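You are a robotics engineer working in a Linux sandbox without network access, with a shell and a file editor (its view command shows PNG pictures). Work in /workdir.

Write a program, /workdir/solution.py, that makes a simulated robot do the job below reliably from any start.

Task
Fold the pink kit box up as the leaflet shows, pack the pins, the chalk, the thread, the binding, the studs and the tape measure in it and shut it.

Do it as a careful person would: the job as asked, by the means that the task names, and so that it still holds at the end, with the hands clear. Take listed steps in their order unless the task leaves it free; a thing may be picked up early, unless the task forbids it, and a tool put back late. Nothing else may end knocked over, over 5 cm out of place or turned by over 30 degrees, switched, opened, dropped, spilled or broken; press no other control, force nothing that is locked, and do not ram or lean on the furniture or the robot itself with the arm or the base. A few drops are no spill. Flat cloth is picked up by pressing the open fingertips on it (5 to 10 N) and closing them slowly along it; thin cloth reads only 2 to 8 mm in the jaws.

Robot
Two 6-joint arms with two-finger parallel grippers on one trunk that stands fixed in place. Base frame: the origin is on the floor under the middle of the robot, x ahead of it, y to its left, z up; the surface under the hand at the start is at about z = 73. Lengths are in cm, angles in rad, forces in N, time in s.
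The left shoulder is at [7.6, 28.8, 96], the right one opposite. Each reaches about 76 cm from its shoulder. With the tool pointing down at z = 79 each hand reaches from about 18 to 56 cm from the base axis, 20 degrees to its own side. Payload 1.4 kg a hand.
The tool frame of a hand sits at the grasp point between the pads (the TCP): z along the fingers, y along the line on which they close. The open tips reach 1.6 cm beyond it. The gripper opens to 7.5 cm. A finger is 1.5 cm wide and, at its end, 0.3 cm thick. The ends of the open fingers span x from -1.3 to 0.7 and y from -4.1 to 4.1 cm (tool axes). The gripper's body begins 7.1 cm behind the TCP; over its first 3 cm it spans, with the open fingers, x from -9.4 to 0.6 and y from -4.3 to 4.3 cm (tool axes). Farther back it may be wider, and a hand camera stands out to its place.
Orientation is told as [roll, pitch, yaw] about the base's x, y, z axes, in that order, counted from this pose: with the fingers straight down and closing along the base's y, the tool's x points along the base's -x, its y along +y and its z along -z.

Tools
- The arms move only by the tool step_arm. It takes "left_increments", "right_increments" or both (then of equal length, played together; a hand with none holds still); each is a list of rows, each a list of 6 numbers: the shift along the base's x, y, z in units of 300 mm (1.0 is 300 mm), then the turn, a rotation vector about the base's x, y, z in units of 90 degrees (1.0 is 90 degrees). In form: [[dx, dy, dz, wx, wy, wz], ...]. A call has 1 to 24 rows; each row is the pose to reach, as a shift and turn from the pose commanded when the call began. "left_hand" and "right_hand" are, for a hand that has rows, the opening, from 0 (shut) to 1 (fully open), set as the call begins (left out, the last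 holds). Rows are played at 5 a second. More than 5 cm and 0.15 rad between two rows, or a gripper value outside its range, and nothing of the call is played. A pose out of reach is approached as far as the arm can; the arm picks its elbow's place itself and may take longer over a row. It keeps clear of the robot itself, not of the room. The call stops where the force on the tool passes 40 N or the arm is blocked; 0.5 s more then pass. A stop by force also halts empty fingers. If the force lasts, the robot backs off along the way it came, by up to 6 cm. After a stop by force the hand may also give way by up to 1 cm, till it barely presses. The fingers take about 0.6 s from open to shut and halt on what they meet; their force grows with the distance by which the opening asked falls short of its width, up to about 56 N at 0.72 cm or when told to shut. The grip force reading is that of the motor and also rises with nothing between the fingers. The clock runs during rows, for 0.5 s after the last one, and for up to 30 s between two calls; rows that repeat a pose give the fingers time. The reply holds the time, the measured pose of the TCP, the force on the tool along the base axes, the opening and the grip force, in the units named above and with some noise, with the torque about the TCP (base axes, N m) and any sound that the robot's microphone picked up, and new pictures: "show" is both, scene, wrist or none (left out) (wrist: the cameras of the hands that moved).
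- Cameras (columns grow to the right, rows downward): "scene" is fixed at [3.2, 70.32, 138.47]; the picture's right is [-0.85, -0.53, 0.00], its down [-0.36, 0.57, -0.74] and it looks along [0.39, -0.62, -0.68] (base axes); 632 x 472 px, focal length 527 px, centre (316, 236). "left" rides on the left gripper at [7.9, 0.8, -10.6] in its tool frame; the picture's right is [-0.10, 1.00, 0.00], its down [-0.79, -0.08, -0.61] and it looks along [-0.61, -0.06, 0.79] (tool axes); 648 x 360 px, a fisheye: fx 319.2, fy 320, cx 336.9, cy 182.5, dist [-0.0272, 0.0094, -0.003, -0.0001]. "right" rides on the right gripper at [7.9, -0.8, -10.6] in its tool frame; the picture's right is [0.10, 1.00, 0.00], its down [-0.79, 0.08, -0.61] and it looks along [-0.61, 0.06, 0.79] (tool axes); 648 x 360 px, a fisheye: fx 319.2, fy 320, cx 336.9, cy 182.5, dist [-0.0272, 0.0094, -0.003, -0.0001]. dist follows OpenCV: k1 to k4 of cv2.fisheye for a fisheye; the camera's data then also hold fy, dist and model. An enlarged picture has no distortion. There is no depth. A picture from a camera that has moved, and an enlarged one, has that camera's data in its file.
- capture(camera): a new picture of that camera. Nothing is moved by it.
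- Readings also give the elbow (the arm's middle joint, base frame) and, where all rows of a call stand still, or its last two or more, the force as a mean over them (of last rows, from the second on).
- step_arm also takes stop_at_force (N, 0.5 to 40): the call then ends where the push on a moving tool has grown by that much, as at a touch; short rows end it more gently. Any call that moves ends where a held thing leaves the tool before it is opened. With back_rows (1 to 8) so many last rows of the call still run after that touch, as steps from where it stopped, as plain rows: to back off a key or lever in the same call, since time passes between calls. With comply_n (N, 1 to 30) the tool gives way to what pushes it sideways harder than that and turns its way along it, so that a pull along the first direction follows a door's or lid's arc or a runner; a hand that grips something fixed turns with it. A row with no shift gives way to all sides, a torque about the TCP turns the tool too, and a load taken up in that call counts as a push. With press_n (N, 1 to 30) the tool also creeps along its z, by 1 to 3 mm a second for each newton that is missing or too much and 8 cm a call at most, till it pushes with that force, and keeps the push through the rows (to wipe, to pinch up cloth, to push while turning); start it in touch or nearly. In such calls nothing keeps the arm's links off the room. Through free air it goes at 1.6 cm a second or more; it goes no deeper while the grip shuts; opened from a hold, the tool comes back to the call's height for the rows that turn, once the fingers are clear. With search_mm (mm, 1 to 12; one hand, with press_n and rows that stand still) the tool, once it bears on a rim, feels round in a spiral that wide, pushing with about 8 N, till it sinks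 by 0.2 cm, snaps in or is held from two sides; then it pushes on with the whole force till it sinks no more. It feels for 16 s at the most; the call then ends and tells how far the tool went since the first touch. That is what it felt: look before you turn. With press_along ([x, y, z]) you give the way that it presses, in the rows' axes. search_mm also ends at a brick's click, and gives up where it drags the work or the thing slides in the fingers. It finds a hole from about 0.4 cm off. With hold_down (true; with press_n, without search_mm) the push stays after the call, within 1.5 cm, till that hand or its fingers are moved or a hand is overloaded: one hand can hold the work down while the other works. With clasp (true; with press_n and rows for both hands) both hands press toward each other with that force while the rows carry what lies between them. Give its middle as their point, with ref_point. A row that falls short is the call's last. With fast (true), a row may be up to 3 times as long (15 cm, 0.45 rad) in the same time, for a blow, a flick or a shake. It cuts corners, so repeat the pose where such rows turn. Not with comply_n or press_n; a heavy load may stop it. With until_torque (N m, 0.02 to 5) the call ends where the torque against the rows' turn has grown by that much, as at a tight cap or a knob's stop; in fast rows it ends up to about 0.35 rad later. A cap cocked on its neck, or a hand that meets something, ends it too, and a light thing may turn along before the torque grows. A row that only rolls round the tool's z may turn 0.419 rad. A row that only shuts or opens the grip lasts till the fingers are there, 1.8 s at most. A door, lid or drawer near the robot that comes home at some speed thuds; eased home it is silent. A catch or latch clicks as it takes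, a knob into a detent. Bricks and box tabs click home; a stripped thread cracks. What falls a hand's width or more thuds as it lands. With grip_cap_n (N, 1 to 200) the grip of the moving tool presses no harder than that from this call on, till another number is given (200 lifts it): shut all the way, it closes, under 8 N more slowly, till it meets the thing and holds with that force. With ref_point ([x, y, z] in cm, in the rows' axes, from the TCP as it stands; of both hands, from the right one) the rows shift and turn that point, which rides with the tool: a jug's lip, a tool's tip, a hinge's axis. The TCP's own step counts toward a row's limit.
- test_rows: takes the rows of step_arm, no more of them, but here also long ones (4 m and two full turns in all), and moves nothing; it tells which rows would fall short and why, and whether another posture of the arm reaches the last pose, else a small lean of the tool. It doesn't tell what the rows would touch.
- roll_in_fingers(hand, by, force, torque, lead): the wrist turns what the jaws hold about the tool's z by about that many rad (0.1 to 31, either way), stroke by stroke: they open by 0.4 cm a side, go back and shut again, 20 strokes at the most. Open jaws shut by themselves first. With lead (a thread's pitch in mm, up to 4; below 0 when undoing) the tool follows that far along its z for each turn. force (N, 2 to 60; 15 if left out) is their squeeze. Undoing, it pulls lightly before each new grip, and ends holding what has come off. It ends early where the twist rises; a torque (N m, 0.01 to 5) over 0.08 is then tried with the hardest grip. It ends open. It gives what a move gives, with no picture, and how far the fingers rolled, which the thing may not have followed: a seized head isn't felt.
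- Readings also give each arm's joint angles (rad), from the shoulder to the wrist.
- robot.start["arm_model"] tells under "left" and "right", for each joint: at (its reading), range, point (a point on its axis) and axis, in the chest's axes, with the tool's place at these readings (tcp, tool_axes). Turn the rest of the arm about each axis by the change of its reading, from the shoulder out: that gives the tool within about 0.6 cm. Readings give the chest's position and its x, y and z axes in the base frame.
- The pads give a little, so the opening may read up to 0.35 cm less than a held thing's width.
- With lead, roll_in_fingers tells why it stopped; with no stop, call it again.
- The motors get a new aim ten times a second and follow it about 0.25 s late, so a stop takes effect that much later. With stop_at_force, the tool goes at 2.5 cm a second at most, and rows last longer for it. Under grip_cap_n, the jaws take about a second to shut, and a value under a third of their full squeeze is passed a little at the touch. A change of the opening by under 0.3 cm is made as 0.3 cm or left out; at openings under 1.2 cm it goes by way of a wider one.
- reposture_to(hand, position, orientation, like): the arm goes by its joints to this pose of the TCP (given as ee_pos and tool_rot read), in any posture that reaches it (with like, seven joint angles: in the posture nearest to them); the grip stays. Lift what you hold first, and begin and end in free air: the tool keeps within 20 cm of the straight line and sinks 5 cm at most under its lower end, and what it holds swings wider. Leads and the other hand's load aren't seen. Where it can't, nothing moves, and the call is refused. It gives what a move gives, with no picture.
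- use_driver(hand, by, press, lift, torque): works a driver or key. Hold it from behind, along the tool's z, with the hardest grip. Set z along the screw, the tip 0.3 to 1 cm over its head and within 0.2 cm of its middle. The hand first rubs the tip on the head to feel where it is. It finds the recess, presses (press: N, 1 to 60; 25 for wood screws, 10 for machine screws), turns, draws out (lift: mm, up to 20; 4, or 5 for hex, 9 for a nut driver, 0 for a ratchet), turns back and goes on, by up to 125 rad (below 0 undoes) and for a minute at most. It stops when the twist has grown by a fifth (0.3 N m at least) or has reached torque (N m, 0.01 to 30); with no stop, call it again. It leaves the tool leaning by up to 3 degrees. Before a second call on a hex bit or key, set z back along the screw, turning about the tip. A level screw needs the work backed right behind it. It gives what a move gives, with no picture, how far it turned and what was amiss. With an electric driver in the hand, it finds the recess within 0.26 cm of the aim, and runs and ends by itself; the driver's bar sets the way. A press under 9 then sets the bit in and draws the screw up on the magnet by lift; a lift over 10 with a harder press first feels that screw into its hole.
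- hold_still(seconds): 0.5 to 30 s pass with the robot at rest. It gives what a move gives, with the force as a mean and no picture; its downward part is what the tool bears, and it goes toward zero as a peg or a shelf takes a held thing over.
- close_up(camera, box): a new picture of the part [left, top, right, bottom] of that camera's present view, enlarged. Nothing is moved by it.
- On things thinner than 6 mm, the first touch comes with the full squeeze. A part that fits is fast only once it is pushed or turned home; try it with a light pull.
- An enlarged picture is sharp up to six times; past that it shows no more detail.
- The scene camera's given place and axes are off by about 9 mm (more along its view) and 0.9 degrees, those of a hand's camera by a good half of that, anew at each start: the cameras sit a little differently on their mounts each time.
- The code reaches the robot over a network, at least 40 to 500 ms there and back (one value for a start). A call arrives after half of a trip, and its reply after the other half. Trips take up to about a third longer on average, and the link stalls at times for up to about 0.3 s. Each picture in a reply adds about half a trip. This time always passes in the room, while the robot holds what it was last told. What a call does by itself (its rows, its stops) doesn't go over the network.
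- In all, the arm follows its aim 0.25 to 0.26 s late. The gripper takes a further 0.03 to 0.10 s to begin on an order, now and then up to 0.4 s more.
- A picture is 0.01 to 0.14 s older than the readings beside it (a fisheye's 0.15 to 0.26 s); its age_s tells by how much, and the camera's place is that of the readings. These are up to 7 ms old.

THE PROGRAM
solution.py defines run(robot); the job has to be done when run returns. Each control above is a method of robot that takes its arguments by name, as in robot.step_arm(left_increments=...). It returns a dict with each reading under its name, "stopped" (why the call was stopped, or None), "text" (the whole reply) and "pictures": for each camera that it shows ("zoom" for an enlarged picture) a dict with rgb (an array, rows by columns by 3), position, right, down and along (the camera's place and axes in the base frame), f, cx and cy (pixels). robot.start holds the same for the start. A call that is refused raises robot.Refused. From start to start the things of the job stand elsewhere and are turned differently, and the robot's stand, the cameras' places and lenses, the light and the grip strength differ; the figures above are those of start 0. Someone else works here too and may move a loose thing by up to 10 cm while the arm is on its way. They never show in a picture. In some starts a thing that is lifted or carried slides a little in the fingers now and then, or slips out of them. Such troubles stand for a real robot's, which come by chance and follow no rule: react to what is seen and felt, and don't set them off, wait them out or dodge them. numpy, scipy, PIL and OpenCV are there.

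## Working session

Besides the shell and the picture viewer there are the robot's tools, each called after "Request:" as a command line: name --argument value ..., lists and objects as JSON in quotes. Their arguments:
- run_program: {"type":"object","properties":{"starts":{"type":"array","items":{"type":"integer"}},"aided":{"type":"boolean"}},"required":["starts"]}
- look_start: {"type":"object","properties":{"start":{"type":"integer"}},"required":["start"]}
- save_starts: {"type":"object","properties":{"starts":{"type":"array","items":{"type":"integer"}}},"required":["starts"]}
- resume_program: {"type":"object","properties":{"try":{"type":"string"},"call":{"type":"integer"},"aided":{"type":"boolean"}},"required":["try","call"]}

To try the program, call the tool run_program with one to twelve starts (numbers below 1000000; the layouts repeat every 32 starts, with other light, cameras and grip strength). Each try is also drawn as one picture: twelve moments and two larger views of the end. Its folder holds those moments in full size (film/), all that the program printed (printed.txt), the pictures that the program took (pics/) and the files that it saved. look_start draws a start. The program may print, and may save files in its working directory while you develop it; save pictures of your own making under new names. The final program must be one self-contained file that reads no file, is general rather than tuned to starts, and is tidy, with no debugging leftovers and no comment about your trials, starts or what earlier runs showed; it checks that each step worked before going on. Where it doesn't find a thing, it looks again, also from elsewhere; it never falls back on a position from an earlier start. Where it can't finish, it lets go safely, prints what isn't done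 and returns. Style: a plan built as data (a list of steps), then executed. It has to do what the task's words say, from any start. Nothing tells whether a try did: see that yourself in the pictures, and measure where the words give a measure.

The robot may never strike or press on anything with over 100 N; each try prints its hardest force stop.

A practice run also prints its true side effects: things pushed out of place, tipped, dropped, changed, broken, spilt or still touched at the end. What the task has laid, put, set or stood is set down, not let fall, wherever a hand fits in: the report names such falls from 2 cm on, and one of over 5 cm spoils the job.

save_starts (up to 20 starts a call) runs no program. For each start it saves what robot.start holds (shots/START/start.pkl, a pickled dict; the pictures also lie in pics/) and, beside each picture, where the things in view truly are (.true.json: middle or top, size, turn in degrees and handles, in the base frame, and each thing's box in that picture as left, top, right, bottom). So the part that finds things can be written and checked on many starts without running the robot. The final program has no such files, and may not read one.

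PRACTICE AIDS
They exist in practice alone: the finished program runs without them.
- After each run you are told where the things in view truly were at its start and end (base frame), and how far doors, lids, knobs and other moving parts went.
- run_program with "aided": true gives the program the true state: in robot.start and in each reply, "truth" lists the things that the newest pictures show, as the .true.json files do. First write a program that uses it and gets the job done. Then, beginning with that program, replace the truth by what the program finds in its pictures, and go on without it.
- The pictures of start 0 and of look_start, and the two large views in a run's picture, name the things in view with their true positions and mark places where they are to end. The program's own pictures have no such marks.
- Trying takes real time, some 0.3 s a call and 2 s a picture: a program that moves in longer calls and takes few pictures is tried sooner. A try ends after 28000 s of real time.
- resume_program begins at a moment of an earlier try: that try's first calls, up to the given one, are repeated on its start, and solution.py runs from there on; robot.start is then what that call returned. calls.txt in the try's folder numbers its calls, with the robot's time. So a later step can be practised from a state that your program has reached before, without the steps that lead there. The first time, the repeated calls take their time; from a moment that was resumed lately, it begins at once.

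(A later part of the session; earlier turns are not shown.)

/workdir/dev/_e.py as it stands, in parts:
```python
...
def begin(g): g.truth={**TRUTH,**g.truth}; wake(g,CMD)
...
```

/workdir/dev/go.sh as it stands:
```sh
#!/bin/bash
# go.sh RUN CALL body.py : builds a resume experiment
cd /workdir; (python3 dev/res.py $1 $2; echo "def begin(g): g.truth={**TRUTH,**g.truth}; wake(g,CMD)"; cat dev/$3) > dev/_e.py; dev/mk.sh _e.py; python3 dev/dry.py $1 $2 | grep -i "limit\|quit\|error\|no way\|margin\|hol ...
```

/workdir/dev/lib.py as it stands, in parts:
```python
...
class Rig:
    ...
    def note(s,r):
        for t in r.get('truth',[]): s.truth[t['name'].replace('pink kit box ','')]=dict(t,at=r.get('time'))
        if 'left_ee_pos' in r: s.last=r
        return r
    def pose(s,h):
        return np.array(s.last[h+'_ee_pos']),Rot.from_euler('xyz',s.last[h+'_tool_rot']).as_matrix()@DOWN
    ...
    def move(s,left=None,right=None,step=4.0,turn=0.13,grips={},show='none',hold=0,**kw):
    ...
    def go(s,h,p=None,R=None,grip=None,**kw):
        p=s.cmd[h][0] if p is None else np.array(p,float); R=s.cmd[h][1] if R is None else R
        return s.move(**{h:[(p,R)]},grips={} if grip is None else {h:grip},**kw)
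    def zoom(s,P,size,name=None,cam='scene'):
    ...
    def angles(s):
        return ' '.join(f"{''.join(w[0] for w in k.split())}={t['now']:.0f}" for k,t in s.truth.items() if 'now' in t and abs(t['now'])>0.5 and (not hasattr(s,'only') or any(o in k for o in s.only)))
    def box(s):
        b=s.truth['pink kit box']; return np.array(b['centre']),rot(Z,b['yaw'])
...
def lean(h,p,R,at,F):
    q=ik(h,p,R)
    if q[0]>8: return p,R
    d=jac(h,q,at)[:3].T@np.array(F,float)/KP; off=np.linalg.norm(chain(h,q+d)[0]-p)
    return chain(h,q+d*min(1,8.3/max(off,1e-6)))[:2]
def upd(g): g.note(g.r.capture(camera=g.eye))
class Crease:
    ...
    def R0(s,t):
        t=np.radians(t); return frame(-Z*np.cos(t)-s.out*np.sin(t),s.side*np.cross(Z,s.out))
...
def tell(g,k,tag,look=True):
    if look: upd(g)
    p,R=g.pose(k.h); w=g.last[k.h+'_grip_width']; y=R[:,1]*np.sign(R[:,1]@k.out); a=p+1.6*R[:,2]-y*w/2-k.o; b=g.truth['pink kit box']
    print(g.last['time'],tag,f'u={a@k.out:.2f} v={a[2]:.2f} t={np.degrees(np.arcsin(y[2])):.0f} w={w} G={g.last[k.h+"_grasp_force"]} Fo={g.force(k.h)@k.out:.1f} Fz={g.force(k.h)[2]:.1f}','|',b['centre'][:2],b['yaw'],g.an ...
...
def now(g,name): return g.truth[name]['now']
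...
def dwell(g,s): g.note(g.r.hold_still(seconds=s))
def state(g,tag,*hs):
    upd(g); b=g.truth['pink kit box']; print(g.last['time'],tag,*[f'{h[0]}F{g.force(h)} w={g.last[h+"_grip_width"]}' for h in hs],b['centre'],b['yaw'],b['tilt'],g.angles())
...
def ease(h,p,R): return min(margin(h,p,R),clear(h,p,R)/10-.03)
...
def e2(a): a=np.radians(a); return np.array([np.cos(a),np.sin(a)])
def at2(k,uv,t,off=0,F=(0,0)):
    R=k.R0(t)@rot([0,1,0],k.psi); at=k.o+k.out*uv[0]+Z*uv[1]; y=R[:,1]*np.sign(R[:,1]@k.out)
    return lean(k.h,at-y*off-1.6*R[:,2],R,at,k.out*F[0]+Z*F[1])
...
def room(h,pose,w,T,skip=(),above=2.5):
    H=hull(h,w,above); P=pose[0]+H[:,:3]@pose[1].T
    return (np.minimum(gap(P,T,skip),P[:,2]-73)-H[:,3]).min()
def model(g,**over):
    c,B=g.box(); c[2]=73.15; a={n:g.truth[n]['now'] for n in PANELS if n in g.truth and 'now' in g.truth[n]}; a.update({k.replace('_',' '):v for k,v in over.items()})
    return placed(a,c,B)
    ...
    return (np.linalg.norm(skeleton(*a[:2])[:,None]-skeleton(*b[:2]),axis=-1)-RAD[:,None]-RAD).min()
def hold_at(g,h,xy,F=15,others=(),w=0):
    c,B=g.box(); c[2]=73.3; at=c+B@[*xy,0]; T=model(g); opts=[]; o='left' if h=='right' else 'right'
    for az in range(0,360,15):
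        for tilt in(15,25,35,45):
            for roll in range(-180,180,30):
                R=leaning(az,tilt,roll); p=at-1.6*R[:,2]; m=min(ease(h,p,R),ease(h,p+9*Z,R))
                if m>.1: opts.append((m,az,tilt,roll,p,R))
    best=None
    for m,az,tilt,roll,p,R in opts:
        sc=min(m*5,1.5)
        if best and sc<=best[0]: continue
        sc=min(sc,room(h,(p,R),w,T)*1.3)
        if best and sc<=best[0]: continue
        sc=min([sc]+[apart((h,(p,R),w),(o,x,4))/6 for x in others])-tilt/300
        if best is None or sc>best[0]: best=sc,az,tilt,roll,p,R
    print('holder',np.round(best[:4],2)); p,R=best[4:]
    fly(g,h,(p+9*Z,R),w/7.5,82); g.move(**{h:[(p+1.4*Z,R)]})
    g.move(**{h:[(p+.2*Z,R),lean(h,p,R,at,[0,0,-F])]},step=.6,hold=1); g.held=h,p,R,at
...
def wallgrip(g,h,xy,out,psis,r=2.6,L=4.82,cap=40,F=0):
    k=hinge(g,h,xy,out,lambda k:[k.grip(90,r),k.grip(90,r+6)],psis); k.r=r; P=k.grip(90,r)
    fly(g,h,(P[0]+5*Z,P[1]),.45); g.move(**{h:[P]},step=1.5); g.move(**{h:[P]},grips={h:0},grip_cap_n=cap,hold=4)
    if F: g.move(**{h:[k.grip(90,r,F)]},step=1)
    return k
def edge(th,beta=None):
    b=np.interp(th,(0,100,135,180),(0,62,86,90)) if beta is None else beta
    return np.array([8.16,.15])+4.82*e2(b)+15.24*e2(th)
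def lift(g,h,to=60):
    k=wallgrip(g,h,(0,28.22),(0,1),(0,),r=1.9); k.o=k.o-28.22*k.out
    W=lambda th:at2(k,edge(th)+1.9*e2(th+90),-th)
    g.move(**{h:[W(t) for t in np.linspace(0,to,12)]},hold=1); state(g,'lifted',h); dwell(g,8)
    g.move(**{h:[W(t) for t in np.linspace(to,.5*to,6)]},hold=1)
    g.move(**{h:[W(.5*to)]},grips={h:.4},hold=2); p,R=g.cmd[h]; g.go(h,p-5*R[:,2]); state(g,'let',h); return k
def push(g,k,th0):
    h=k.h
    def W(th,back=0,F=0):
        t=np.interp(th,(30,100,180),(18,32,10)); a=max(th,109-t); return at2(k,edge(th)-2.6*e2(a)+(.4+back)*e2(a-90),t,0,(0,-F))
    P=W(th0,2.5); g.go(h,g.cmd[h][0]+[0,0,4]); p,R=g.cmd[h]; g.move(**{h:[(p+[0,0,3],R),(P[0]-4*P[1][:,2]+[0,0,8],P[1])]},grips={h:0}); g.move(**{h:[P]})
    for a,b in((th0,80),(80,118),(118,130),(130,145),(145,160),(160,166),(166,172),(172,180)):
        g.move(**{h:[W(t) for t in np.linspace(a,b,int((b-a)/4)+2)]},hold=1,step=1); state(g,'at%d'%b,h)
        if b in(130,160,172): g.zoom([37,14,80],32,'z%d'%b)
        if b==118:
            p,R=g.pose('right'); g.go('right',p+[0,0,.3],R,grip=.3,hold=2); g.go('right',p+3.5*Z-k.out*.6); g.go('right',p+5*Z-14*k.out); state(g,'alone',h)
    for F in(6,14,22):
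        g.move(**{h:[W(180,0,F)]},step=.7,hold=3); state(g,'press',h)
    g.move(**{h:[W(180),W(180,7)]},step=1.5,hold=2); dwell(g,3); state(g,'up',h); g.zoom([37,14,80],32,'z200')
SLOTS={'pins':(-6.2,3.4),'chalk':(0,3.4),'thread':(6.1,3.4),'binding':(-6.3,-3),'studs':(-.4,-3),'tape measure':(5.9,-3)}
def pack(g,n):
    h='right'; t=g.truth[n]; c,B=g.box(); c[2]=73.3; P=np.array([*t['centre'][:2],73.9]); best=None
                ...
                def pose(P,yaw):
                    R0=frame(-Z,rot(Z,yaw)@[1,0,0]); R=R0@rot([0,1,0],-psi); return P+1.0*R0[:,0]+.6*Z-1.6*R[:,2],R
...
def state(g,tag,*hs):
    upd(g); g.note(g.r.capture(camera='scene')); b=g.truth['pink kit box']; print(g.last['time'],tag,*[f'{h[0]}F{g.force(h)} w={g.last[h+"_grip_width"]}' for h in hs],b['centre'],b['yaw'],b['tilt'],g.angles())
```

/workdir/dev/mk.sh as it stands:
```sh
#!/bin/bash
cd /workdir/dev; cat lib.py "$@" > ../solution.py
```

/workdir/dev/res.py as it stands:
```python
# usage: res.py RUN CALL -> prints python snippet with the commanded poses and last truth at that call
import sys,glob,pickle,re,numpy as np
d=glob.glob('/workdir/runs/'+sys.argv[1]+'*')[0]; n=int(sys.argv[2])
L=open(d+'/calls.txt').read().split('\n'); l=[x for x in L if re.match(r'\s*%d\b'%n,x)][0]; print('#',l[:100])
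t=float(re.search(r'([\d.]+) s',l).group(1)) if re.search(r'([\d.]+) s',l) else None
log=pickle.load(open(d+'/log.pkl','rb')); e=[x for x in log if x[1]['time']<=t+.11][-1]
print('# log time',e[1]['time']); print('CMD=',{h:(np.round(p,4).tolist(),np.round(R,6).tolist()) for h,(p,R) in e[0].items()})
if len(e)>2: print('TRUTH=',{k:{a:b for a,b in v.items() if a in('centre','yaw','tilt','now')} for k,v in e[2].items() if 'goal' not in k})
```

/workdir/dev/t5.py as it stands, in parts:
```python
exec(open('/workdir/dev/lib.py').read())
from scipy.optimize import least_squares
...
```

Request:
resume_program --try "047_start28" --call 430 --aided true

```text
start 28: the program ran to its end; ended at 1002 s after 77 calls; force stops 0; side effects: kit box front is still touched; kit box inner is still touched; kit box flap is still touched; picture: runs/049_start28/film.png
truly, at the start (base frame, cm): pink kit box middle [32.7, 8.0, 73.1], turned -87.0 degrees; pins middle [40.3, -15.1, 74.8], turned -32.0 degrees; pink kit box inside top [32.9, 8.1, 73.3], turned -87.0 degrees; chalk middle [42.8, -28.0, 74.7], turned -42.0 degrees; thread middle [29.7, -29.7, 74.8], turned -28.0 degrees; binding middle [37.5, -35.3, 74.8], turned -39.0 degrees; studs middle [48.1, -20.7, 74.8], turned -36.0 degrees; tape measure middle [35.2, -22.5, 74.8], turned -36.0 degrees; pink kit box front wall middle [22.2, 7.4, 73.1], turned to -0.0 degrees (shut 90.0, open 0.0); pink kit box right front ear middle [22.8, -5.6, 73.1], turned to -0.0 degrees (shut 90.0, open 0.0); small work board middle [38.9, -25.2, 73.4], turned -36.0 degrees; pink kit box right side middle [33.5, -5.0, 73.1], turned to 0.0 degrees (shut 90.0, open 0.0); pink kit box wall top middle [19.4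, 7.3, 73.1], turned to -0.0 degrees (shut 90.0, open 0.0); pink kit box inner wall middle [16.7, 7.1, 73.1], turned to -0.0 degrees (shut 90.0, open 0.0); pink kit box back wall middle [43.3, 8.7, 73.1], turned to -0.0 degrees (shut 90.0, open 0.0); pink kit box right back ear middle [44.0, -4.4, 73.1], turned to 0.0 degrees (shut 90.0, open 0.0)
truly, at the end (base frame, cm): pink kit box middle [30.5, 8.2, 73.2], turned -12.0 degrees; pins middle [25.3, 12.4, 74.2], turned 78.0 degrees; pink kit box inside top [30.5, 8.3, 73.3], turned -12.0 degrees; chalk middle [31.4, 11.2, 74.2], turned 78.0 degrees; thread middle [37.2, 10.0, 74.3], turned 78.0 degrees; binding middle [24.1, 6.7, 74.2], turned 78.0 degrees; studs middle [29.8, 5.0, 74.2], turned 78.0 degrees; tape measure middle [35.9, 3.7, 74.2], turned 78.0 degrees; pink kit box lid flap middle [34.7, 28.5, 88.6], turned to 92.7 degrees (shut 90.0, open 0.0); pink kit box wall top middle [28.9, 0.5, 78.0], turned to 75.7 degrees (shut 90.0, open 0.0); pink kit box inner wall middle [29.0, 0.8, 75.8], turned to 104.7 degrees (shut 90.0, open 0.0); pink kit box front wall middle [28.8, 0.2, 75.6], turned to 90.2 degrees (shut 90.0, open 0.0); pink kit box lid middle [34.0, 25.0, 81.6], turned to 13.7 degrees (shut 90.0, open 0.0); pink kit box right side middle [40.9, 6.0, 75.6], turned to 89.4 degrees (shut 90.0, open 0.0); pink kit box right lid wing middle [43.7, 21.8, 83.1], turned to 93.0 degrees (shut 90.0, open 0.0); pink kit box left lid wing middle [23.9, 25.9, 83.1], turned to 93.4 degrees (shut 90.0, open 0.0)
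truly, parts that move: pink kit box front wall turns from 90 (shut) to 0 (open) degrees: -0 at the start, -0 to 90.4 on the way, 90.2 at the end; pink kit box right front ear turns from 90 (shut) to 0 (open) degrees: -0 at the start, -0 to 89.9 on the way, 89.6 at the end; pink kit box right side turns from 90 (shut) to 0 (open) degrees: 0 at the start, 0 to 89.4 on the way, 89.4 at the end; pink kit box wall top turns from 90 (shut) to 0 (open) degrees: -0 at the start, -0 to 78.5 on the way, 75.7 at the end; pink kit box inner wall turns from 90 (shut) to 0 (open) degrees: -0 at the start, -0 to 104.7 on the way, 104.7 at the end; pink kit box back wall turns from 90 (shut) to 0 (open) degrees: -0 at the start, -0 to -0 on the way, 0 at the end; pink kit box right back ear turns from 90 (shut) to 0 (open) degrees: 0 at the start, 0 to 91.5 on the way, 91.5 at the end; pink kit box lid flap turns from 90 (shut) to 0 (open) degrees: 90.3 at the start, 88 to 92.7 on the way, 92.7 at the end
wake [array([0.29, 0.09, 0.31]), array([0.04, 0.14, 0.18])]
margin 0.35 -1 0
858.8 slid lF[-0.2  1.1 -3.6] w=2.98 [30.5, 8.2, 73.2] -12.0 0 rlw=93 llw=93 lf=90
pins margin 0.15 0 room 0.4
 w 3.54 err [0.07 0.14 0.83] [-0.3 -0.9  0.9]
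chalk margin 0.15 0 room 1.4
 w 3.94 err [0.13 0.   0.64] [ 1.   0.5 -0.2]
thread margin 0.13 6 room 0.6
 w 3.69 err [-0.02  0.01  0.52] [-5.1 -6.3  0.9]
binding margin 0.06 0 room 0.3
 w 3.3 err [0.18 0.44 0.72] [ 0.3 -2.5  0.6]
studs margin 0.15 0 room 1.9
 w 4.41 err [0.08 0.08 0.56] [ 0.3  0.2 -0.1]
tape measure margin 0.15 0 room 0.8
 w 4.58 err [ 0.17 -0.05  0.63] [-0.2 -0.2  1.5]
margin 0.53 -1 0
993.4 holder rF[-1.5 -0.4  5.5] w=0.87 [30.5, 8.2, 73.1] -12.0 0 rlw=93 llw=93 lf=90
margin 0.75 1 0
['left hand out of reach, approached as far as the arm can: row 11 (row 11: the arm would meet the other arm; short by 0.8 cm and 0.035 rad)']
QUIT
```

```bash
cd /workdir
grep -n " 99[0-9]\.\| 100[0-9]\." runs/049_start28/calls.txt | head -12
```

```text
499:499 990.1 s step_arm
500:500 992.4 s step_arm
501:501 993.4 s step_arm
502:502 993.5 s capture
503:503 993.6 s capture
504:504 995.1 s step_arm
505:505 996.5 s step_arm
506:506 998.9 s step_arm
507:507 1001.7 s step_arm
```

```bash
cd /workdir; python3 - <<'E'
s=open('/workdir/dev/lib.py').read()
s=s.replace("def lift(g,h,to=60):","def lift(g,h,to=58):").replace("W=lambda th:at2(k,edge(th)+1.9*e2(th+90),-th)","W=lambda th:at2(k,edge(th)+1.9*e2(.75*th+90),-.75*th)")
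open('/workdir/dev/lib.py','w').write(s)
E
cat > dev/e25.py <<'E'
def main(g):
    begin(g); g.only=('lid','back wall')
    k=lift(g,'left'); push(g,k,max(25,now(g,'lid')+now(g,'back wall')))
E
dev/go.sh 049 503 e25.py
```

```text
margin 0.75 1 0
cpu 0.1
```

Request:
resume_program --try "049_start28" --call 503 --aided true

```text
start 28: the program ran to its end; ended at 1065 s after 70 calls; force stops 0; side effects: none; picture: runs/050_start28/film.png
truly, at the start (base frame, cm): pink kit box middle [32.7, 8.0, 73.1], turned -87.0 degrees; pins middle [40.3, -15.1, 74.8], turned -32.0 degrees; pink kit box inside top [32.9, 8.1, 73.3], turned -87.0 degrees; chalk middle [42.8, -28.0, 74.7], turned -42.0 degrees; thread middle [29.7, -29.7, 74.8], turned -28.0 degrees; binding middle [37.5, -35.3, 74.8], turned -39.0 degrees; studs middle [48.1, -20.7, 74.8], turned -36.0 degrees; tape measure middle [35.2, -22.5, 74.8], turned -36.0 degrees; pink kit box front wall middle [22.2, 7.4, 73.1], turned to -0.0 degrees (shut 90.0, open 0.0); pink kit box right front ear middle [22.8, -5.6, 73.1], turned to -0.0 degrees (shut 90.0, open 0.0); small work board middle [38.9, -25.2, 73.4], turned -36.0 degrees; pink kit box right side middle [33.5, -5.0, 73.1], turned to 0.0 degrees (shut 90.0, open 0.0); pink kit box wall top middle [19.4, 7.3, 73.1], turned to -0.0 degrees (shut 90.0, open 0.0); pink kit box inner wall middle [16.7, 7.1, 73.1], turned to -0.0 degrees (shut 90.0, open 0.0); pink kit box back wall middle [43.3, 8.7, 73.1], turned to -0.0 degrees (shut 90.0, open 0.0); pink kit box right back ear middle [44.0, -4.4, 73.1], turned to 0.0 degrees (shut 90.0, open 0.0)
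truly, at the end (base frame, cm): pink kit box middle [30.5, 8.0, 73.1], turned -12.0 degrees; pins middle [25.3, 12.2, 74.2], turned 78.0 degrees; pink kit box inside top [30.5, 8.1, 73.3], turned -12.0 degrees; chalk middle [31.4, 10.9, 74.1], turned 78.0 degrees; thread middle [37.2, 9.8, 74.2], turned 78.0 degrees; binding middle [24.1, 6.5, 74.2], turned 78.0 degrees; studs middle [29.8, 4.8, 74.2], turned 78.0 degrees; tape measure middle [35.9, 3.5, 74.2], turned 78.0 degrees; pink kit box wall top middle [28.8, 0.3, 78.0], turned to 74.4 degrees (shut 90.0, open 0.0); pink kit box inner wall middle [28.9, 0.6, 75.8], turned to 104.5 degrees (shut 90.0, open 0.0); pink kit box front wall middle [28.8, 0.0, 75.6], turned to 89.6 degrees (shut 90.0, open 0.0); pink kit box left front ear middle [21.3, 1.9, 75.6], turned to 89.6 degrees (shut 90.0, open 0.0); pink kit box right front ear middle [36.4, -1.3, 75.6], turned to 89.6 degrees (shut 90.0, open 0.0); pink kit box left side middle [20.0, 10.1, 75.6], turned to 90.0 degrees (shut 90.0, open 0.0); pink kit box right side middle [40.9, 5.8, 75.6], turned to 89.4 degrees (shut 90.0, open 0.0); pink kit box right back ear middle [39.9, 13.9, 75.6], turned to 91.4 degrees (shut 90.0, open 0.0)
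truly, parts that move: pink kit box front wall turns from 90 (shut) to 0 (open) degrees: -0 at the start, -0 to 90.5 on the way, 89.6 at the end; pink kit box right front ear turns from 90 (shut) to 0 (open) degrees: -0 at the start, -0 to 90 on the way, 89.6 at the end; pink kit box right side turns from 90 (shut) to 0 (open) degrees: 0 at the start, 0 to 89.4 on the way, 89.4 at the end; pink kit box wall top turns from 90 (shut) to 0 (open) degrees: -0 at the start, -0 to 78.5 on the way, 74.4 at the end; pink kit box inner wall turns from 90 (shut) to 0 (open) degrees: -0 at the start, -0 to 104.7 on the way, 104.5 at the end; pink kit box back wall turns from 90 (shut) to 0 (open) degrees: -0 at the start, -0 to 14 on the way, 14 at the end; pink kit box right back ear turns from 90 (shut) to 0 (open) degrees: 0 at the start, 0 to 91.5 on the way, 91.4 at the end; pink kit box lid flap turns from 90 (shut) to 0 (open) degrees: 90.3 at the start, 78.5 to 106.5 on the way, 90.7 at the end
wake [array([0.16, 0.22, 0.14]), array([-0.33, -0.77, -1.18])]
margin 0.75 1 0
1004.5 lifted lF[-3.5  2.8  0.1] w=0.22 [30.5, 8.2, 73.2] -12.0 0 rlw=93 l=14 llw=93 lf=78
1017.7 let lF[-0.5 -0.3 -2.1] w=3.02 [30.5, 8.2, 73.1] -12.0 0 rlw=93 l=-1 llw=93 lf=84
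1029.8 at80 lF[2.8 2.9 4. ] w=0.0 [30.5, 8.0, 73.1] -12.0 0 rlw=93 l=64 llw=93 lf=96
1034.2 at118 lF[ 0.9  0.7 -0.1] w=0.0 [30.5, 8.0, 73.1] -12.0 0 rlw=93 l=30 llw=93 lf=96
1038.0 alone lF[0.1 1.3 0.2] w=0.0 [30.5, 8.0, 73.1] -12.0 0 bw=14 rlw=93 l=30 llw=93 lf=91
1040.0 at130 lF[-0.6  1.2 -0.6] w=0.0 [30.5, 8.0, 73.1] -12.0 0 bw=14 rlw=93 l=30 llw=93 lf=91
1042.8 at145 lF[-1.6  1.   1.1] w=0.0 [30.5, 8.0, 73.1] -12.0 0 bw=14 rlw=93 l=30 llw=93 lf=91
1044.9 at160 lF[-0.2  1.1 -0.1] w=0.0 [30.5, 8.0, 73.1] -12.0 0 bw=14 rlw=93 l=30 llw=93 lf=91
1047.0 at166 lF[ 1.1 -0.9  0.6] w=0.0 [30.5, 8.0, 73.1] -12.0 0 bw=14 rlw=93 l=30 llw=93 lf=91
1048.7 at172 lF[-1.3  1.3  1.1] w=0.0 [30.5, 8.0, 73.1] -12.0 0 bw=14 rlw=93 l=30 llw=93 lf=91
1051.0 at180 lF[ 3.  -1.8 -0.4] w=0.0 [30.5, 8.0, 73.1] -12.0 0 bw=14 rlw=93 l=30 llw=93 lf=91
1053.1 press lF[-1.81  1.49  0.91] w=0.0 [30.5, 8.0, 73.1] -12.0 0 bw=14 rlw=93 l=30 llw=93 lf=91
1055.2 press lF[-0.06 -0.11  1.04] w=0.0 [30.5, 8.0, 73.1] -12.0 0 bw=14 rlw=93 l=30 llw=93 lf=91
1057.3 press lF[-0.26 -0.58  5.52] w=0.0 [30.5, 8.0, 73.1] -12.0 0 bw=14 rlw=93 l=30 llw=93 lf=91
1063.9 up lF[ 0.05  0.18 -1.12] w=0.0 [30.5, 8.0, 73.1] -12.0 0 bw=14 rlw=93 l=30 llw=93 lf=91
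```

View /workdir/runs/050_start28/film.png

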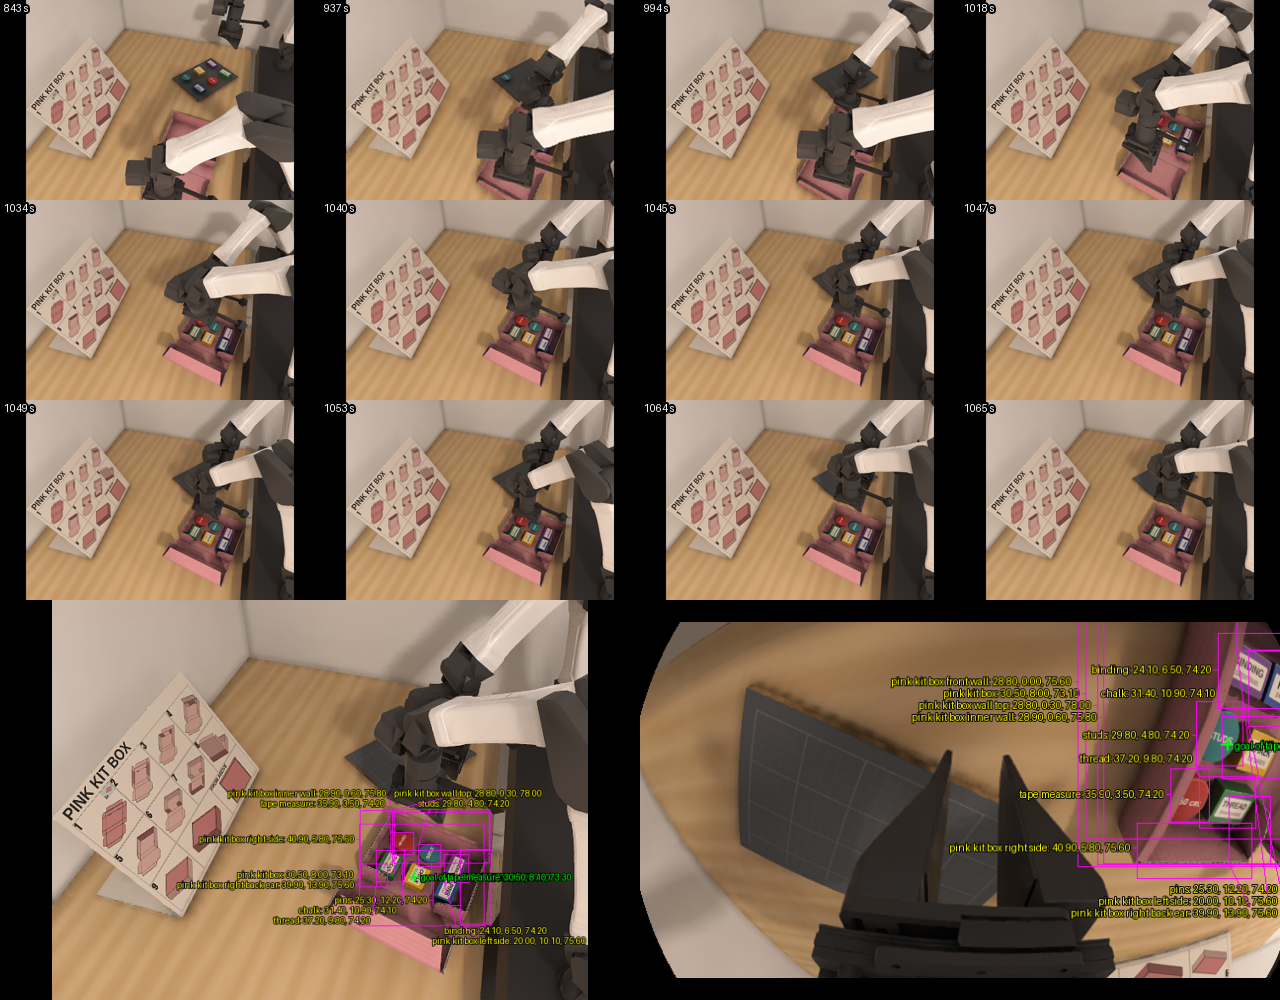

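```bash
cd /workdir
python3 - <<'E'
s=open('/workdir/dev/lib.py').read()
a=s.index("def edge(th"); b=s.index("SLOTS=")
s=s[:a]+'''def edge(th,beta=None):
    b=np.interp(th,(0,60,105,180),(0,48,90,90)) if beta is None else beta
    return np.array([8.16,.15])+4.82*e2(b)+15.24*e2(th)
def lift(g,h,to=58,x=0):
    k=wallgrip(g,h,(x,28.22),(0,1),(0,),r=1.9); k.o=k.o-28.22*k.out
    W=lambda th:at2(k,edge(th)+1.9*e2(th+90),-th)
    g.move(**{h:[W(t) for t in np.linspace(0,to,12)]},hold=1); state(g,'lifted',h); dwell(g,15)
    g.move(**{h:[W(t) for t in np.linspace(to,.45*to,6)]},hold=1)
    g.move(**{h:[W(.45*to)]},grips={h:.4},hold=2); p,R=g.cmd[h]; g.go(h,p-5*R[:,2]); state(g,'let',h); k.o=k.o-x*np.cross(k.out,Z); return k
def push(g,k,th0):
    h=k.h
    def W(th,back=0,F=0):
        t=np.interp(th,(16,40,100,180),(15,25,35,10)); a=max(th,109-t); D=np.interp(th,(16,25,85,110,150,180),(4.5,5.7,3.4,2.8,3.5,2.6))
        return at2(k,edge(th)-D*e2(a)+(.4+back)*e2(a-90),t,0,(0,-F))
    P=W(th0,.5); p,R=g.cmd[h]; g.move(**{h:[(p+[0,0,3],R),(P[0]+[0,0,14]+2*k.out,P[1]),(P[0]+[0,0,4]+k.out,P[1])]},grips={h:0}); g.move(**{h:[P]})
    for a,b in((th0,50),(50,80),(80,118),(118,130),(130,145),(145,160),(160,166),(166,172),(172,180)):
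        g.move(**{h:[W(t) for t in np.linspace(a,b,int((b-a)/4)+2)]},hold=1,step=1); state(g,'at%d'%b,h)
        if b in(130,160,172): g.zoom([30,8,80],32,'z%d'%b)
        if b==118:
            dwell(g,10); p,R=g.pose('right'); g.go('right',p+[0,0,.3],R,grip=.3,hold=2); g.go('right',p+3.5*Z-k.out*.6); g.go('right',p+5*Z-14*k.out); state(g,'alone',h)
    for F in(6,14,22):
        g.move(**{h:[W(180,0,F)]},step=.7,hold=3); state(g,'press',h)
    g.move(**{h:[W(180),W(180,7)]},step=1.5,hold=2); dwell(g,3); state(g,'up',h); g.zoom([30,8,80],32,'z200')
'''+s[b:]
s=s.replace("upd(g); g.note(g.r.capture(camera='scene'));","upd(g); g.note(g.r.capture(camera='scene')); g.note(g.r.capture(camera='right'));")
s=s.replace("""={t['now']:.0f}" for""","""={t['now']:.0f}{'' if t.get('at') and t['at']>s.last['time']-1.5 else '?'}" for""")
s=s.replace("dict(t,at=r.get('time'))","dict(t,at=r.get('time',s.last.get('time')))")
open('/workdir/dev/lib.py','w').write(s)
E
cat > dev/e25.py <<'E'
def main(g):
    begin(g); g.only=('lid','back wall')
    k=lift(g,'left',58,-6); push(g,k,16)
E
dev/go.sh 049 503 e25.py
```

```text
margin 0.51 1 0
cpu 0.1
```

Request:
resume_program --try "049_start28" --call 503 --aided true

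```text
start 28: the program ran to its end; ended at 1004 s after 8 calls; force stops 0; side effects: kit box front is still touched; kit box inner is still touched; kit box flap is still touched; picture: runs/051_start28/film.png
truly, at the start (base frame, cm): pink kit box middle [32.7, 8.0, 73.1], turned -87.0 degrees; pins middle [40.3, -15.1, 74.8], turned -32.0 degrees; pink kit box inside top [32.9, 8.1, 73.3], turned -87.0 degrees; chalk middle [42.8, -28.0, 74.7], turned -42.0 degrees; thread middle [29.7, -29.7, 74.8], turned -28.0 degrees; binding middle [37.5, -35.3, 74.8], turned -39.0 degrees; studs middle [48.1, -20.7, 74.8], turned -36.0 degrees; tape measure middle [35.2, -22.5, 74.8], turned -36.0 degrees; pink kit box front wall middle [22.2, 7.4, 73.1], turned to -0.0 degrees (shut 90.0, open 0.0); pink kit box right front ear middle [22.8, -5.6, 73.1], turned to -0.0 degrees (shut 90.0, open 0.0); small work board middle [38.9, -25.2, 73.4], turned -36.0 degrees; pink kit box right side middle [33.5, -5.0, 73.1], turned to 0.0 degrees (shut 90.0, open 0.0); pink kit box wall top middle [19.4, 7.3, 73.1], turned to -0.0 degrees (shut 90.0, open 0.0); pink kit box inner wall middle [16.7, 7.1, 73.1], turned to -0.0 degrees (shut 90.0, open 0.0); pink kit box back wall middle [43.3, 8.7, 73.1], turned to -0.0 degrees (shut 90.0, open 0.0); pink kit box right back ear middle [44.0, -4.4, 73.1], turned to 0.0 degrees (shut 90.0, open 0.0)
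truly, at the end (base frame, cm): pink kit box middle [30.4, 8.1, 73.2], turned -12.0 degrees; pins middle [25.2, 12.3, 74.3], turned 78.0 degrees; pink kit box inside top [30.5, 8.3, 73.3], turned -12.0 degrees; chalk middle [31.4, 11.1, 74.2], turned 78.0 degrees; thread middle [37.2, 10.0, 74.3], turned 78.0 degrees; binding middle [24.1, 6.6, 74.2], turned 78.0 degrees; studs middle [29.7, 4.9, 74.2], turned 78.0 degrees; tape measure middle [35.9, 3.7, 74.2], turned 78.0 degrees; pink kit box wall top middle [28.9, 0.5, 78.0], turned to 75.7 degrees (shut 90.0, open 0.0); pink kit box inner wall middle [28.9, 0.8, 75.8], turned to 104.7 degrees (shut 90.0, open 0.0); pink kit box front wall middle [28.8, 0.1, 75.6], turned to 90.4 degrees (shut 90.0, open 0.0); pink kit box lid flap middle [34.2, 26.5, 90.1], turned to 90.5 degrees (shut 90.0, open 0.0); pink kit box left lid wing middle [23.5, 24.6, 84.0], turned to 93.4 degrees (shut 90.0, open 0.0); pink kit box left front ear middle [21.3, 2.0, 75.6], turned to 89.8 degrees (shut 90.0, open 0.0); pink kit box lid middle [33.7, 23.9, 82.7], turned to 13.6 degrees (shut 90.0, open 0.0); pink kit box right side middle [40.9, 6.0, 75.6], turned to 89.4 degrees (shut 90.0, open 0.0)
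truly, parts that move: pink kit box front wall turns from 90 (shut) to 0 (open) degrees: -0 at the start, -0 to 90.4 on the way, 90.4 at the end; pink kit box right front ear turns from 90 (shut) to 0 (open) degrees: -0 at the start, -0 to -0 on the way, -0 at the end; pink kit box right side turns from 90 (shut) to 0 (open) degrees: 0 at the start, 0 to 89.4 on the way, 89.4 at the end; pink kit box wall top turns from 90 (shut) to 0 (open) degrees: -0 at the start, -0 to 75.7 on the way, 75.7 at the end; pink kit box inner wall turns from 90 (shut) to 0 (open) degrees: -0 at the start, -0 to 104.7 on the way, 104.7 at the end; pink kit box back wall turns from 90 (shut) to 0 (open) degrees: -0 at the start, -0 to -0 on the way, -0 at the end; pink kit box right back ear turns from 90 (shut) to 0 (open) degrees: 0 at the start, 0 to 0 on the way, 0 at the end; pink kit box left front ear turns from 90 (shut) to 0 (open) degrees: 89.7 at the start, 89.7 to 89.8 on the way, 89.8 at the end
wake [array([0.16, 0.22, 0.14]), array([-0.32, -0.75, -1.19])]
margin 0.51 1 0
['left hand out of reach, approached as far as the arm can: row 12 (row 12: the arm would meet the other arm; short by 0.3 cm and 0.017 rad)']
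QUIT
```

```bash
cd /workdir; sed -i "s/'left',58,-6/'left',54,-6/" dev/e25.py; dev/go.sh 049 503 e25.py
```

```text
margin 0.51 1 0
cpu 0.1
```

Request:
resume_program --try "049_start28" --call 503 --aided true

```text
start 28: the program ran to its end; ended at 1086 s after 88 calls; force stops 0; side effects: kit box lid is still touched; picture: runs/052_start28/film.png
truly, at the start (base frame, cm): pink kit box middle [32.7, 8.0, 73.1], turned -87.0 degrees; pins middle [40.3, -15.1, 74.8], turned -32.0 degrees; pink kit box inside top [32.9, 8.1, 73.3], turned -87.0 degrees; chalk middle [42.8, -28.0, 74.7], turned -42.0 degrees; thread middle [29.7, -29.7, 74.8], turned -28.0 degrees; binding middle [37.5, -35.3, 74.8], turned -39.0 degrees; studs middle [48.1, -20.7, 74.8], turned -36.0 degrees; tape measure middle [35.2, -22.5, 74.8], turned -36.0 degrees; pink kit box front wall middle [22.2, 7.4, 73.1], turned to -0.0 degrees (shut 90.0, open 0.0); pink kit box right front ear middle [22.8, -5.6, 73.1], turned to -0.0 degrees (shut 90.0, open 0.0); small work board middle [38.9, -25.2, 73.4], turned -36.0 degrees; pink kit box right side middle [33.5, -5.0, 73.1], turned to 0.0 degrees (shut 90.0, open 0.0); pink kit box wall top middle [19.4, 7.3, 73.1], turned to -0.0 degrees (shut 90.0, open 0.0); pink kit box inner wall middle [16.7, 7.1, 73.1], turned to -0.0 degrees (shut 90.0, open 0.0); pink kit box back wall middle [43.3, 8.7, 73.1], turned to -0.0 degrees (shut 90.0, open 0.0); pink kit box right back ear middle [44.0, -4.4, 73.1], turned to 0.0 degrees (shut 90.0, open 0.0)
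truly, at the end (base frame, cm): pink kit box middle [27.6, -1.4, 73.1], turned -12.0 degrees; pins middle [22.5, 3.0, 74.2], turned 78.0 degrees; pink kit box inside top [27.6, -1.2, 73.3], turned -12.0 degrees; chalk middle [28.6, 1.8, 74.1], turned 78.0 degrees; thread middle [34.4, 0.6, 74.2], turned 78.0 degrees; binding middle [21.2, -2.8, 74.2], turned 78.0 degrees; studs middle [26.8, -4.7, 74.2], turned 77.0 degrees; tape measure middle [33.0, -6.0, 74.2], turned 78.0 degrees; pink kit box lid middle [28.9, 4.9, 84.5], turned to 47.9 degrees (shut 90.0, open 0.0); pink kit box wall top middle [25.9, -9.0, 78.0], turned to 74.3 degrees (shut 90.0, open 0.0); pink kit box lid flap middle [27.8, -0.2, 90.4], turned to 89.8 degrees (shut 90.0, open 0.0); pink kit box front wall middle [25.8, -9.4, 75.6], turned to 89.7 degrees (shut 90.0, open 0.0); pink kit box inner wall middle [26.0, -8.7, 75.8], turned to 104.5 degrees (shut 90.0, open 0.0); pink kit box right lid wing middle [38.4, 1.0, 83.9], turned to 92.9 degrees (shut 90.0, open 0.0); pink kit box back wall middle [29.5, 7.5, 75.4], turned to 68.8 degrees (shut 90.0, open 0.0); pink kit box left lid wing middle [18.7, 5.3, 83.9], turned to 93.3 degrees (shut 90.0, open 0.0)
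truly, parts that move: pink kit box front wall turns from 90 (shut) to 0 (open) degrees: -0 at the start, -0 to 90.4 on the way, 89.7 at the end; pink kit box right front ear turns from 90 (shut) to 0 (open) degrees: -0 at the start, -0 to -0 on the way, -0 at the end; pink kit box right side turns from 90 (shut) to 0 (open) degrees: 0 at the start, 0 to 89.4 on the way, 89.3 at the end; pink kit box wall top turns from 90 (shut) to 0 (open) degrees: -0 at the start, -0 to 75.7 on the way, 74.3 at the end; pink kit box inner wall turns from 90 (shut) to 0 (open) degrees: -0 at the start, -0 to 104.8 on the way, 104.5 at the end; pink kit box back wall turns from 90 (shut) to 0 (open) degrees: -0 at the start, -0 to 90.6 on the way, 68.8 at the end; pink kit box right back ear turns from 90 (shut) to 0 (open) degrees: 0 at the start, 0 to 91.6 on the way, 91.6 at the end; pink kit box left front ear turns from 90 (shut) to 0 (open) degrees: 89.7 at the start, 89.7 to 89.9 on the way, 89.8 at the end
wake [array([0.16, 0.22, 0.14]), array([-0.32, -0.75, -1.19])]
margin 0.51 1 0
1004.2 lifted lF[-1.3  2.6 -0.7] w=0.21 [30.5, 8.1, 73.2] -12.0 0 rlw=93? l=14 llw=93 lf=90
1025.0 let lF[ 0.6  0.8 -2.2] w=3.01 [30.5, 8.1, 73.1] -12.0 0 rlw=93? l=-1 llw=93 lf=90
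1034.5 at50 lF[ 1.8  3.2 -0.7] w=0.0 [30.5, 8.1, 73.1] -12.0 0 rlw=93 l=8 llw=93 lf=90
1039.1 at80 lF[-2.8  1.3 -1.1] w=0.0 [30.5, 8.1, 73.2] -12.0 0 rlw=93 l=11 llw=93 lf=90
1043.9 at118 lF[2.  1.8 0.7] w=0.0 [30.5, 8.1, 73.1] -12.0 0 rlw=93 l=22 llw=93 lf=90
1058.4 alone lF[1.5 1.2 0. ] w=0.0 [30.5, 8.1, 73.1] -12.0 0 bw=90 rlw=93 l=22 llw=93 lf=90
1060.6 at130 lF[0.6 1.8 2.2] w=0.0 [29.7, 5.0, 73.1] -12.0 0 bw=90 rlw=93 l=20 llw=93 lf=90
1063.2 at145 lF[2.3 1.2 1.9] w=0.0 [28.8, 1.2, 73.1] -13.0 0 bw=89 rlw=93 l=16 llw=93 lf=90
1065.5 at160 lF[-1.4  3.4  1.6] w=0.0 [28.5, 0.0, 73.1] -13.0 0 bw=90 rlw=93 l=20 llw=93 lf=90
1067.8 at166 lF[-1.1  3.6  3.2] w=0.0 [28.1, -0.7, 73.1] -13.0 0 bw=90 rlw=93 l=21 llw=93? lf=90
1069.6 at172 lF[-1.2  4.1  4.6] w=0.0 [27.9, -0.9, 73.1] -13.0 0 bw=91 rlw=93 l=25 llw=93? lf=90?
1072.1 at180 lF[-0.9  5.3  9.8] w=0.0 [27.9, -0.9, 73.1] -13.0 0 bw=91 rlw=93 l=37 llw=93? lf=90?
1074.3 press lF[-0.43  2.49  8.88] w=0.0 [27.9, -0.9, 73.1] -13.0 0 bw=91 rlw=93? l=60 llw=93 lf=90
1076.6 press lF[ 1.52  0.14 16.19] w=0.0 [27.9, -0.9, 73.1] -13.0 0 bw=91 rlw=93? l=74 llw=93 lf=90
1078.8 press lF[ 1.97 -0.96 23.34] w=0.0 [27.9, -0.9, 73.1] -13.0 0 bw=91 rlw=93? l=74 llw=93 lf=90
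1085.6 up lF[ 0.47  0.63 -1.21] w=0.0 [27.6, -1.4, 73.1] -12.0 0 bw=69 rlw=93 l=48 llw=93 lf=90
```

```bash
cd /workdir
grep -n " 98[0-9]\." runs/049_start28/calls.txt | head -12
python3 - <<'E'
s=open('/workdir/dev/lib.py').read()
s=s.replace("for a,b in((th0,50),(50,80),(80,118),(118,130),(130,145),(145,160),(160,166),(166,172),(172,180)):","for a,b in((th0,80),(80,115),(115,135),(135,155),(155,162),(162,168),(168,173),(173,180)):")
s=s.replace("if b in(130,160,172): g.zoom","if b in(155,168): g.zoom")
a=s.index("        if b==118:"); b=s.index("    for F in(6,14,22):")
s=s[:a]+'''        if b==115:
            dwell(g,5); _,p,R,at=g.held; g.move(right=[(p,R),(p-5*R[:,2],R)],step=2); state(g,'alone',h)
            c,B=g.box(); c[2]=73; j=Crease('right',c+B@[0,-7.35,0],-k.out,-1,0)
            if ease('right',*at2(j,(0,5),45))<.05: j.side=1
            H=lambda du,dv,F=(0,0):at2(j,(-.45+du,4.7+dv),45,-1.0,F)
            g.move(right=[H(4,5),H(2,1.5)],grips={'right':2/7.5}); g.move(right=[H(.6,.6),H(0,0,(0,-3))],step=.7,hold=1); tell(g,j,'hook')
        if b==173:
            g.move(right=[H(0,0),H(1,.8),H(5,4.5),H(9,9)],step=1); state(g,'unhooked',h)
'''+s[b:]
s=s.replace("def hold_at(g,h,xy,F=15,others=(),w=0):\n    c,B=g.box(); c[2]=73.3;","def hold_at(g,h,xy,F=15,others=(),w=0,z=73.3):\n    c,B=g.box(); c[2]=z;")
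open('/workdir/dev/lib.py','w').write(s)
E
cat > dev/e25.py <<'E'
def main(g):
    begin(g); g.only=('lid','back wall','top')
    c,B=g.box(); c[2]=73; at=c+B@[-.4,-2.8,2.1]; j=Crease('right',at,B@[0,-1,0],-1,0); R=j.R0(28); p=at-1.6*R[:,2]
    print(ease('right',p,R),room('right',(p,R),0,model(g)))
    g.move(right=[(p+6*Z,R)],grips={'right':0}); g.move(right=[(p+1.2*Z,R)]); g.move(right=[(p+.2*Z,R),lean('right',p,R,at,[0,0,-10])],step=.6,hold=1); g.held='right',p,R,at
    k=lift(g,'left',58,0); push(g,k,16)
E
```

```text
492:492 980.5 s step_arm
493:493 982.3 s step_arm
494:494 983.5 s step_arm
495:495 984.5 s step_arm
496:496 984.7 s capture
497:497 984.9 s close_up
498:498 988.7 s step_arm
```

```bash
cd /workdir; dev/go.sh 049 497 e25.py;  python3 dev/dry.py 049 497 | head -3
```

```text
margin 0.75 1 0
cpu 0.1
wake [array([-0.,  0.,  0.]), array([-0., -0.,  0.])]
0.18934675059107942 0.6866727392332943
margin 0.75 1 0
```

Request:
resume_program --try "049_start28" --call 497 --aided true

```text
start 28: the program ran to its end; ended at 1088 s after 93 calls; force stops 0; side effects: kit box lid is still touched; picture: runs/053_start28/film.png
truly, at the start (base frame, cm): pink kit box middle [32.7, 8.0, 73.1], turned -87.0 degrees; pins middle [40.3, -15.1, 74.8], turned -32.0 degrees; pink kit box inside top [32.9, 8.1, 73.3], turned -87.0 degrees; chalk middle [42.8, -28.0, 74.7], turned -42.0 degrees; thread middle [29.7, -29.7, 74.8], turned -28.0 degrees; binding middle [37.5, -35.3, 74.8], turned -39.0 degrees; studs middle [48.1, -20.7, 74.8], turned -36.0 degrees; tape measure middle [35.2, -22.5, 74.8], turned -36.0 degrees; pink kit box front wall middle [22.2, 7.4, 73.1], turned to -0.0 degrees (shut 90.0, open 0.0); pink kit box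 right front ear middle [22.8, -5.6, 73.1], turned to -0.0 degrees (shut 90.0, open 0.0); small work board middle [38.9, -25.2, 73.4], turned -36.0 degrees; pink kit box right side middle [33.5, -5.0, 73.1], turned to 0.0 degrees (shut 90.0, open 0.0); pink kit box wall top middle [19.4, 7.3, 73.1], turned to -0.0 degrees (shut 90.0, open 0.0); pink kit box inner wall middle [16.7, 7.1, 73.1], turned to -0.0 degrees (shut 90.0, open 0.0); pink kit box back wall middle [43.3, 8.7, 73.1], turned to -0.0 degrees (shut 90.0, open 0.0); pink kit box right back ear middle [44.0, -4.4, 73.1], turned to 0.0 degrees (shut 90.0, open 0.0)
truly, at the end (base frame, cm): pink kit box middle [29.4, 3.4, 73.1], turned -14.0 degrees; pins middle [24.3, 7.3, 74.2], turned 75.0 degrees; pink kit box inside top [29.4, 3.6, 73.3], turned -14.0 degrees; chalk middle [30.5, 5.9, 74.1], turned 74.0 degrees; thread middle [36.3, 4.4, 74.2], turned 74.0 degrees; binding middle [22.7, 1.4, 74.2], turned 76.0 degrees; studs middle [28.1, -1.4, 74.2], turned 73.0 degrees; tape measure middle [34.4, -2.7, 74.2], turned 75.0 degrees; pink kit box lid middle [30.2, 6.5, 82.8], turned to 59.9 degrees (shut 90.0, open 0.0); pink kit box lid flap middle [28.3, -1.0, 88.1], turned to 30.8 degrees (shut 90.0, open 0.0); pink kit box wall top middle [27.4, -4.2, 78.0], turned to 74.9 degrees (shut 90.0, open 0.0); pink kit box left lid wing middle [20.1, 7.6, 81.6], turned to 93.1 degrees (shut 90.0, open 0.0); pink kit box right lid wing middle [39.6, 2.6, 81.6], turned to 92.8 degrees (shut 90.0, open 0.0); pink kit box front wall middle [27.4, -4.5, 75.6], turned to 89.6 degrees (shut 90.0, open 0.0); pink kit box inner wall middle [27.5, -3.8, 75.8], turned to 104.0 degrees (shut 90.0, open 0.0);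 pink kit box back wall middle [31.5, 11.7, 75.5], turned to 79.6 degrees (shut 90.0, open 0.0)
truly, parts that move: pink kit box front wall turns from 90 (shut) to 0 (open) degrees: -0 at the start, -0 to 90.4 on the way, 89.6 at the end; pink kit box right front ear turns from 90 (shut) to 0 (open) degrees: -0 at the start, -0 to 89.9 on the way, 89.6 at the end; pink kit box right side turns from 90 (shut) to 0 (open) degrees: 0 at the start, 0 to 89.4 on the way, 89.3 at the end; pink kit box wall top turns from 90 (shut) to 0 (open) degrees: -0 at the start, -0 to 78.5 on the way, 74.9 at the end; pink kit box inner wall turns from 90 (shut) to 0 (open) degrees: -0 at the start, -0 to 104 on the way, 104 at the end; pink kit box back wall turns from 90 (shut) to 0 (open) degrees: -0 at the start, -0 to 90.6 on the way, 79.6 at the end; pink kit box right back ear turns from 90 (shut) to 0 (open) degrees: 0 at the start, 0 to 91.5 on the way, 91.5 at the end; pink kit box lid flap turns from 90 (shut) to 0 (open) degrees: 90.3 at the start, 2.2 to 93.7 on the way, 30.8 at the end
wake [array([0.16, 0.22, 0.14]), array([0.02, 0.25, 0.67])]
0.18934675059107942 0.6866727392332943
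margin 0.75 1 0
1002.6 lifted lF[-1.9  4.3  0.1] w=0.21 [30.5, 8.2, 73.1] -12.0 0 wt=76 rlw=93 l=14 llw=93 lf=90
1023.9 let lF[ 0.3  0.  -2. ] w=3.01 [30.5, 8.3, 73.1] -12.0 0 wt=76 rlw=93? llw=93? lf=90
1035.9 at80 lF[-0.6  2.4 -0.5] w=0.0 [30.5, 8.3, 73.1] -12.0 0 wt=76 rlw=93 l=10 llw=93? lf=90
1040.6 at115 lF[ 2.3  1.8 -0.1] w=0.0 [30.5, 8.3, 73.1] -12.0 0 wt=76 rlw=93? l=20 llw=93? lf=90
1048.5 alone lF[1.  1.  0.9] w=0.0 [30.5, 8.3, 73.1] -12.0 0 wt=76 rlw=93 l=20 llw=93 lf=90
1053.1 hook u=0.25 v=4.18 t=-43 w=2.06 G=4.2 Fo=1.4 Fz=4.5 | [30.7, 7.6] -13.0 wt=75 rlw=93 l=13 llw=93 lf=90
1055.4 at135 lF[0.3 1.9 2.5] w=0.0 [30.7, 7.6, 74.3] -13.0 8 bw=91 wt=75 rlw=93 l=32 llw=93 lf=90
1058.0 at155 lF[1.5 1.3 2.2] w=0.0 [30.7, 7.6, 74.1] -13.0 7 bw=90 wt=75 rlw=93 l=59 llw=93 lf=90
1060.3 at162 lF[-2.1  2.9  2.8] w=0.0 [30.7, 7.6, 74.1] -13.0 7 bw=90 wt=75 rlw=93 l=68 llw=93 lf=92
1062.1 at168 lF[-1.1  6.5  6.3] w=0.0 [30.7, 7.6, 74.1] -13.0 6 bw=91 wt=75 rlw=93 l=69 llw=93 lf=94
1064.4 at173 lF[ 0.   6.6 10.7] w=0.0 [30.7, 7.4, 73.6] -14.0 3 bw=91 wt=75 rlw=93 l=69 llw=93 lf=92
STOP stopped in row 10 (right hand): the held thing left the tool; the commanded pose is now the measured one
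1071.4 unhooked lF[-0.4  0.8  3.8] w=0.0 [29.4, 3.4, 73.1] -14.0 0 bw=86 wt=75 rlw=93 l=74 llw=93 lf=38
1073.3 at180 lF[ 2.9 -1.7  0.5] w=0.0 [29.4, 3.4, 73.1] -14.0 0 bw=87 wt=75 rlw=93 l=88 llw=93 lf=38
1075.5 press lF[-0.58 -0.33  7.4 ] w=0.0 [29.4, 3.4, 73.1] -14.0 0 bw=87 wt=75 rlw=93 l=89 llw=93 lf=32
1077.7 press lF[-1.71  0.08 13.5 ] w=0.0 [29.4, 3.4, 73.1] -14.0 0 bw=87 wt=75 rlw=93 l=90 llw=93 lf=18
1079.9 press lF[ 1.27 -2.01 20.69] w=0.0 [29.4, 3.4, 73.1] -14.0 0 bw=87 wt=75 rlw=93 l=91 llw=93 lf=2
1086.7 up lF[ 0.23  0.31 -1.1 ] w=0.0 [29.4, 3.4, 73.1] -14.0 0 bw=80 wt=75 rlw=93 l=60 llw=93 lf=31
```

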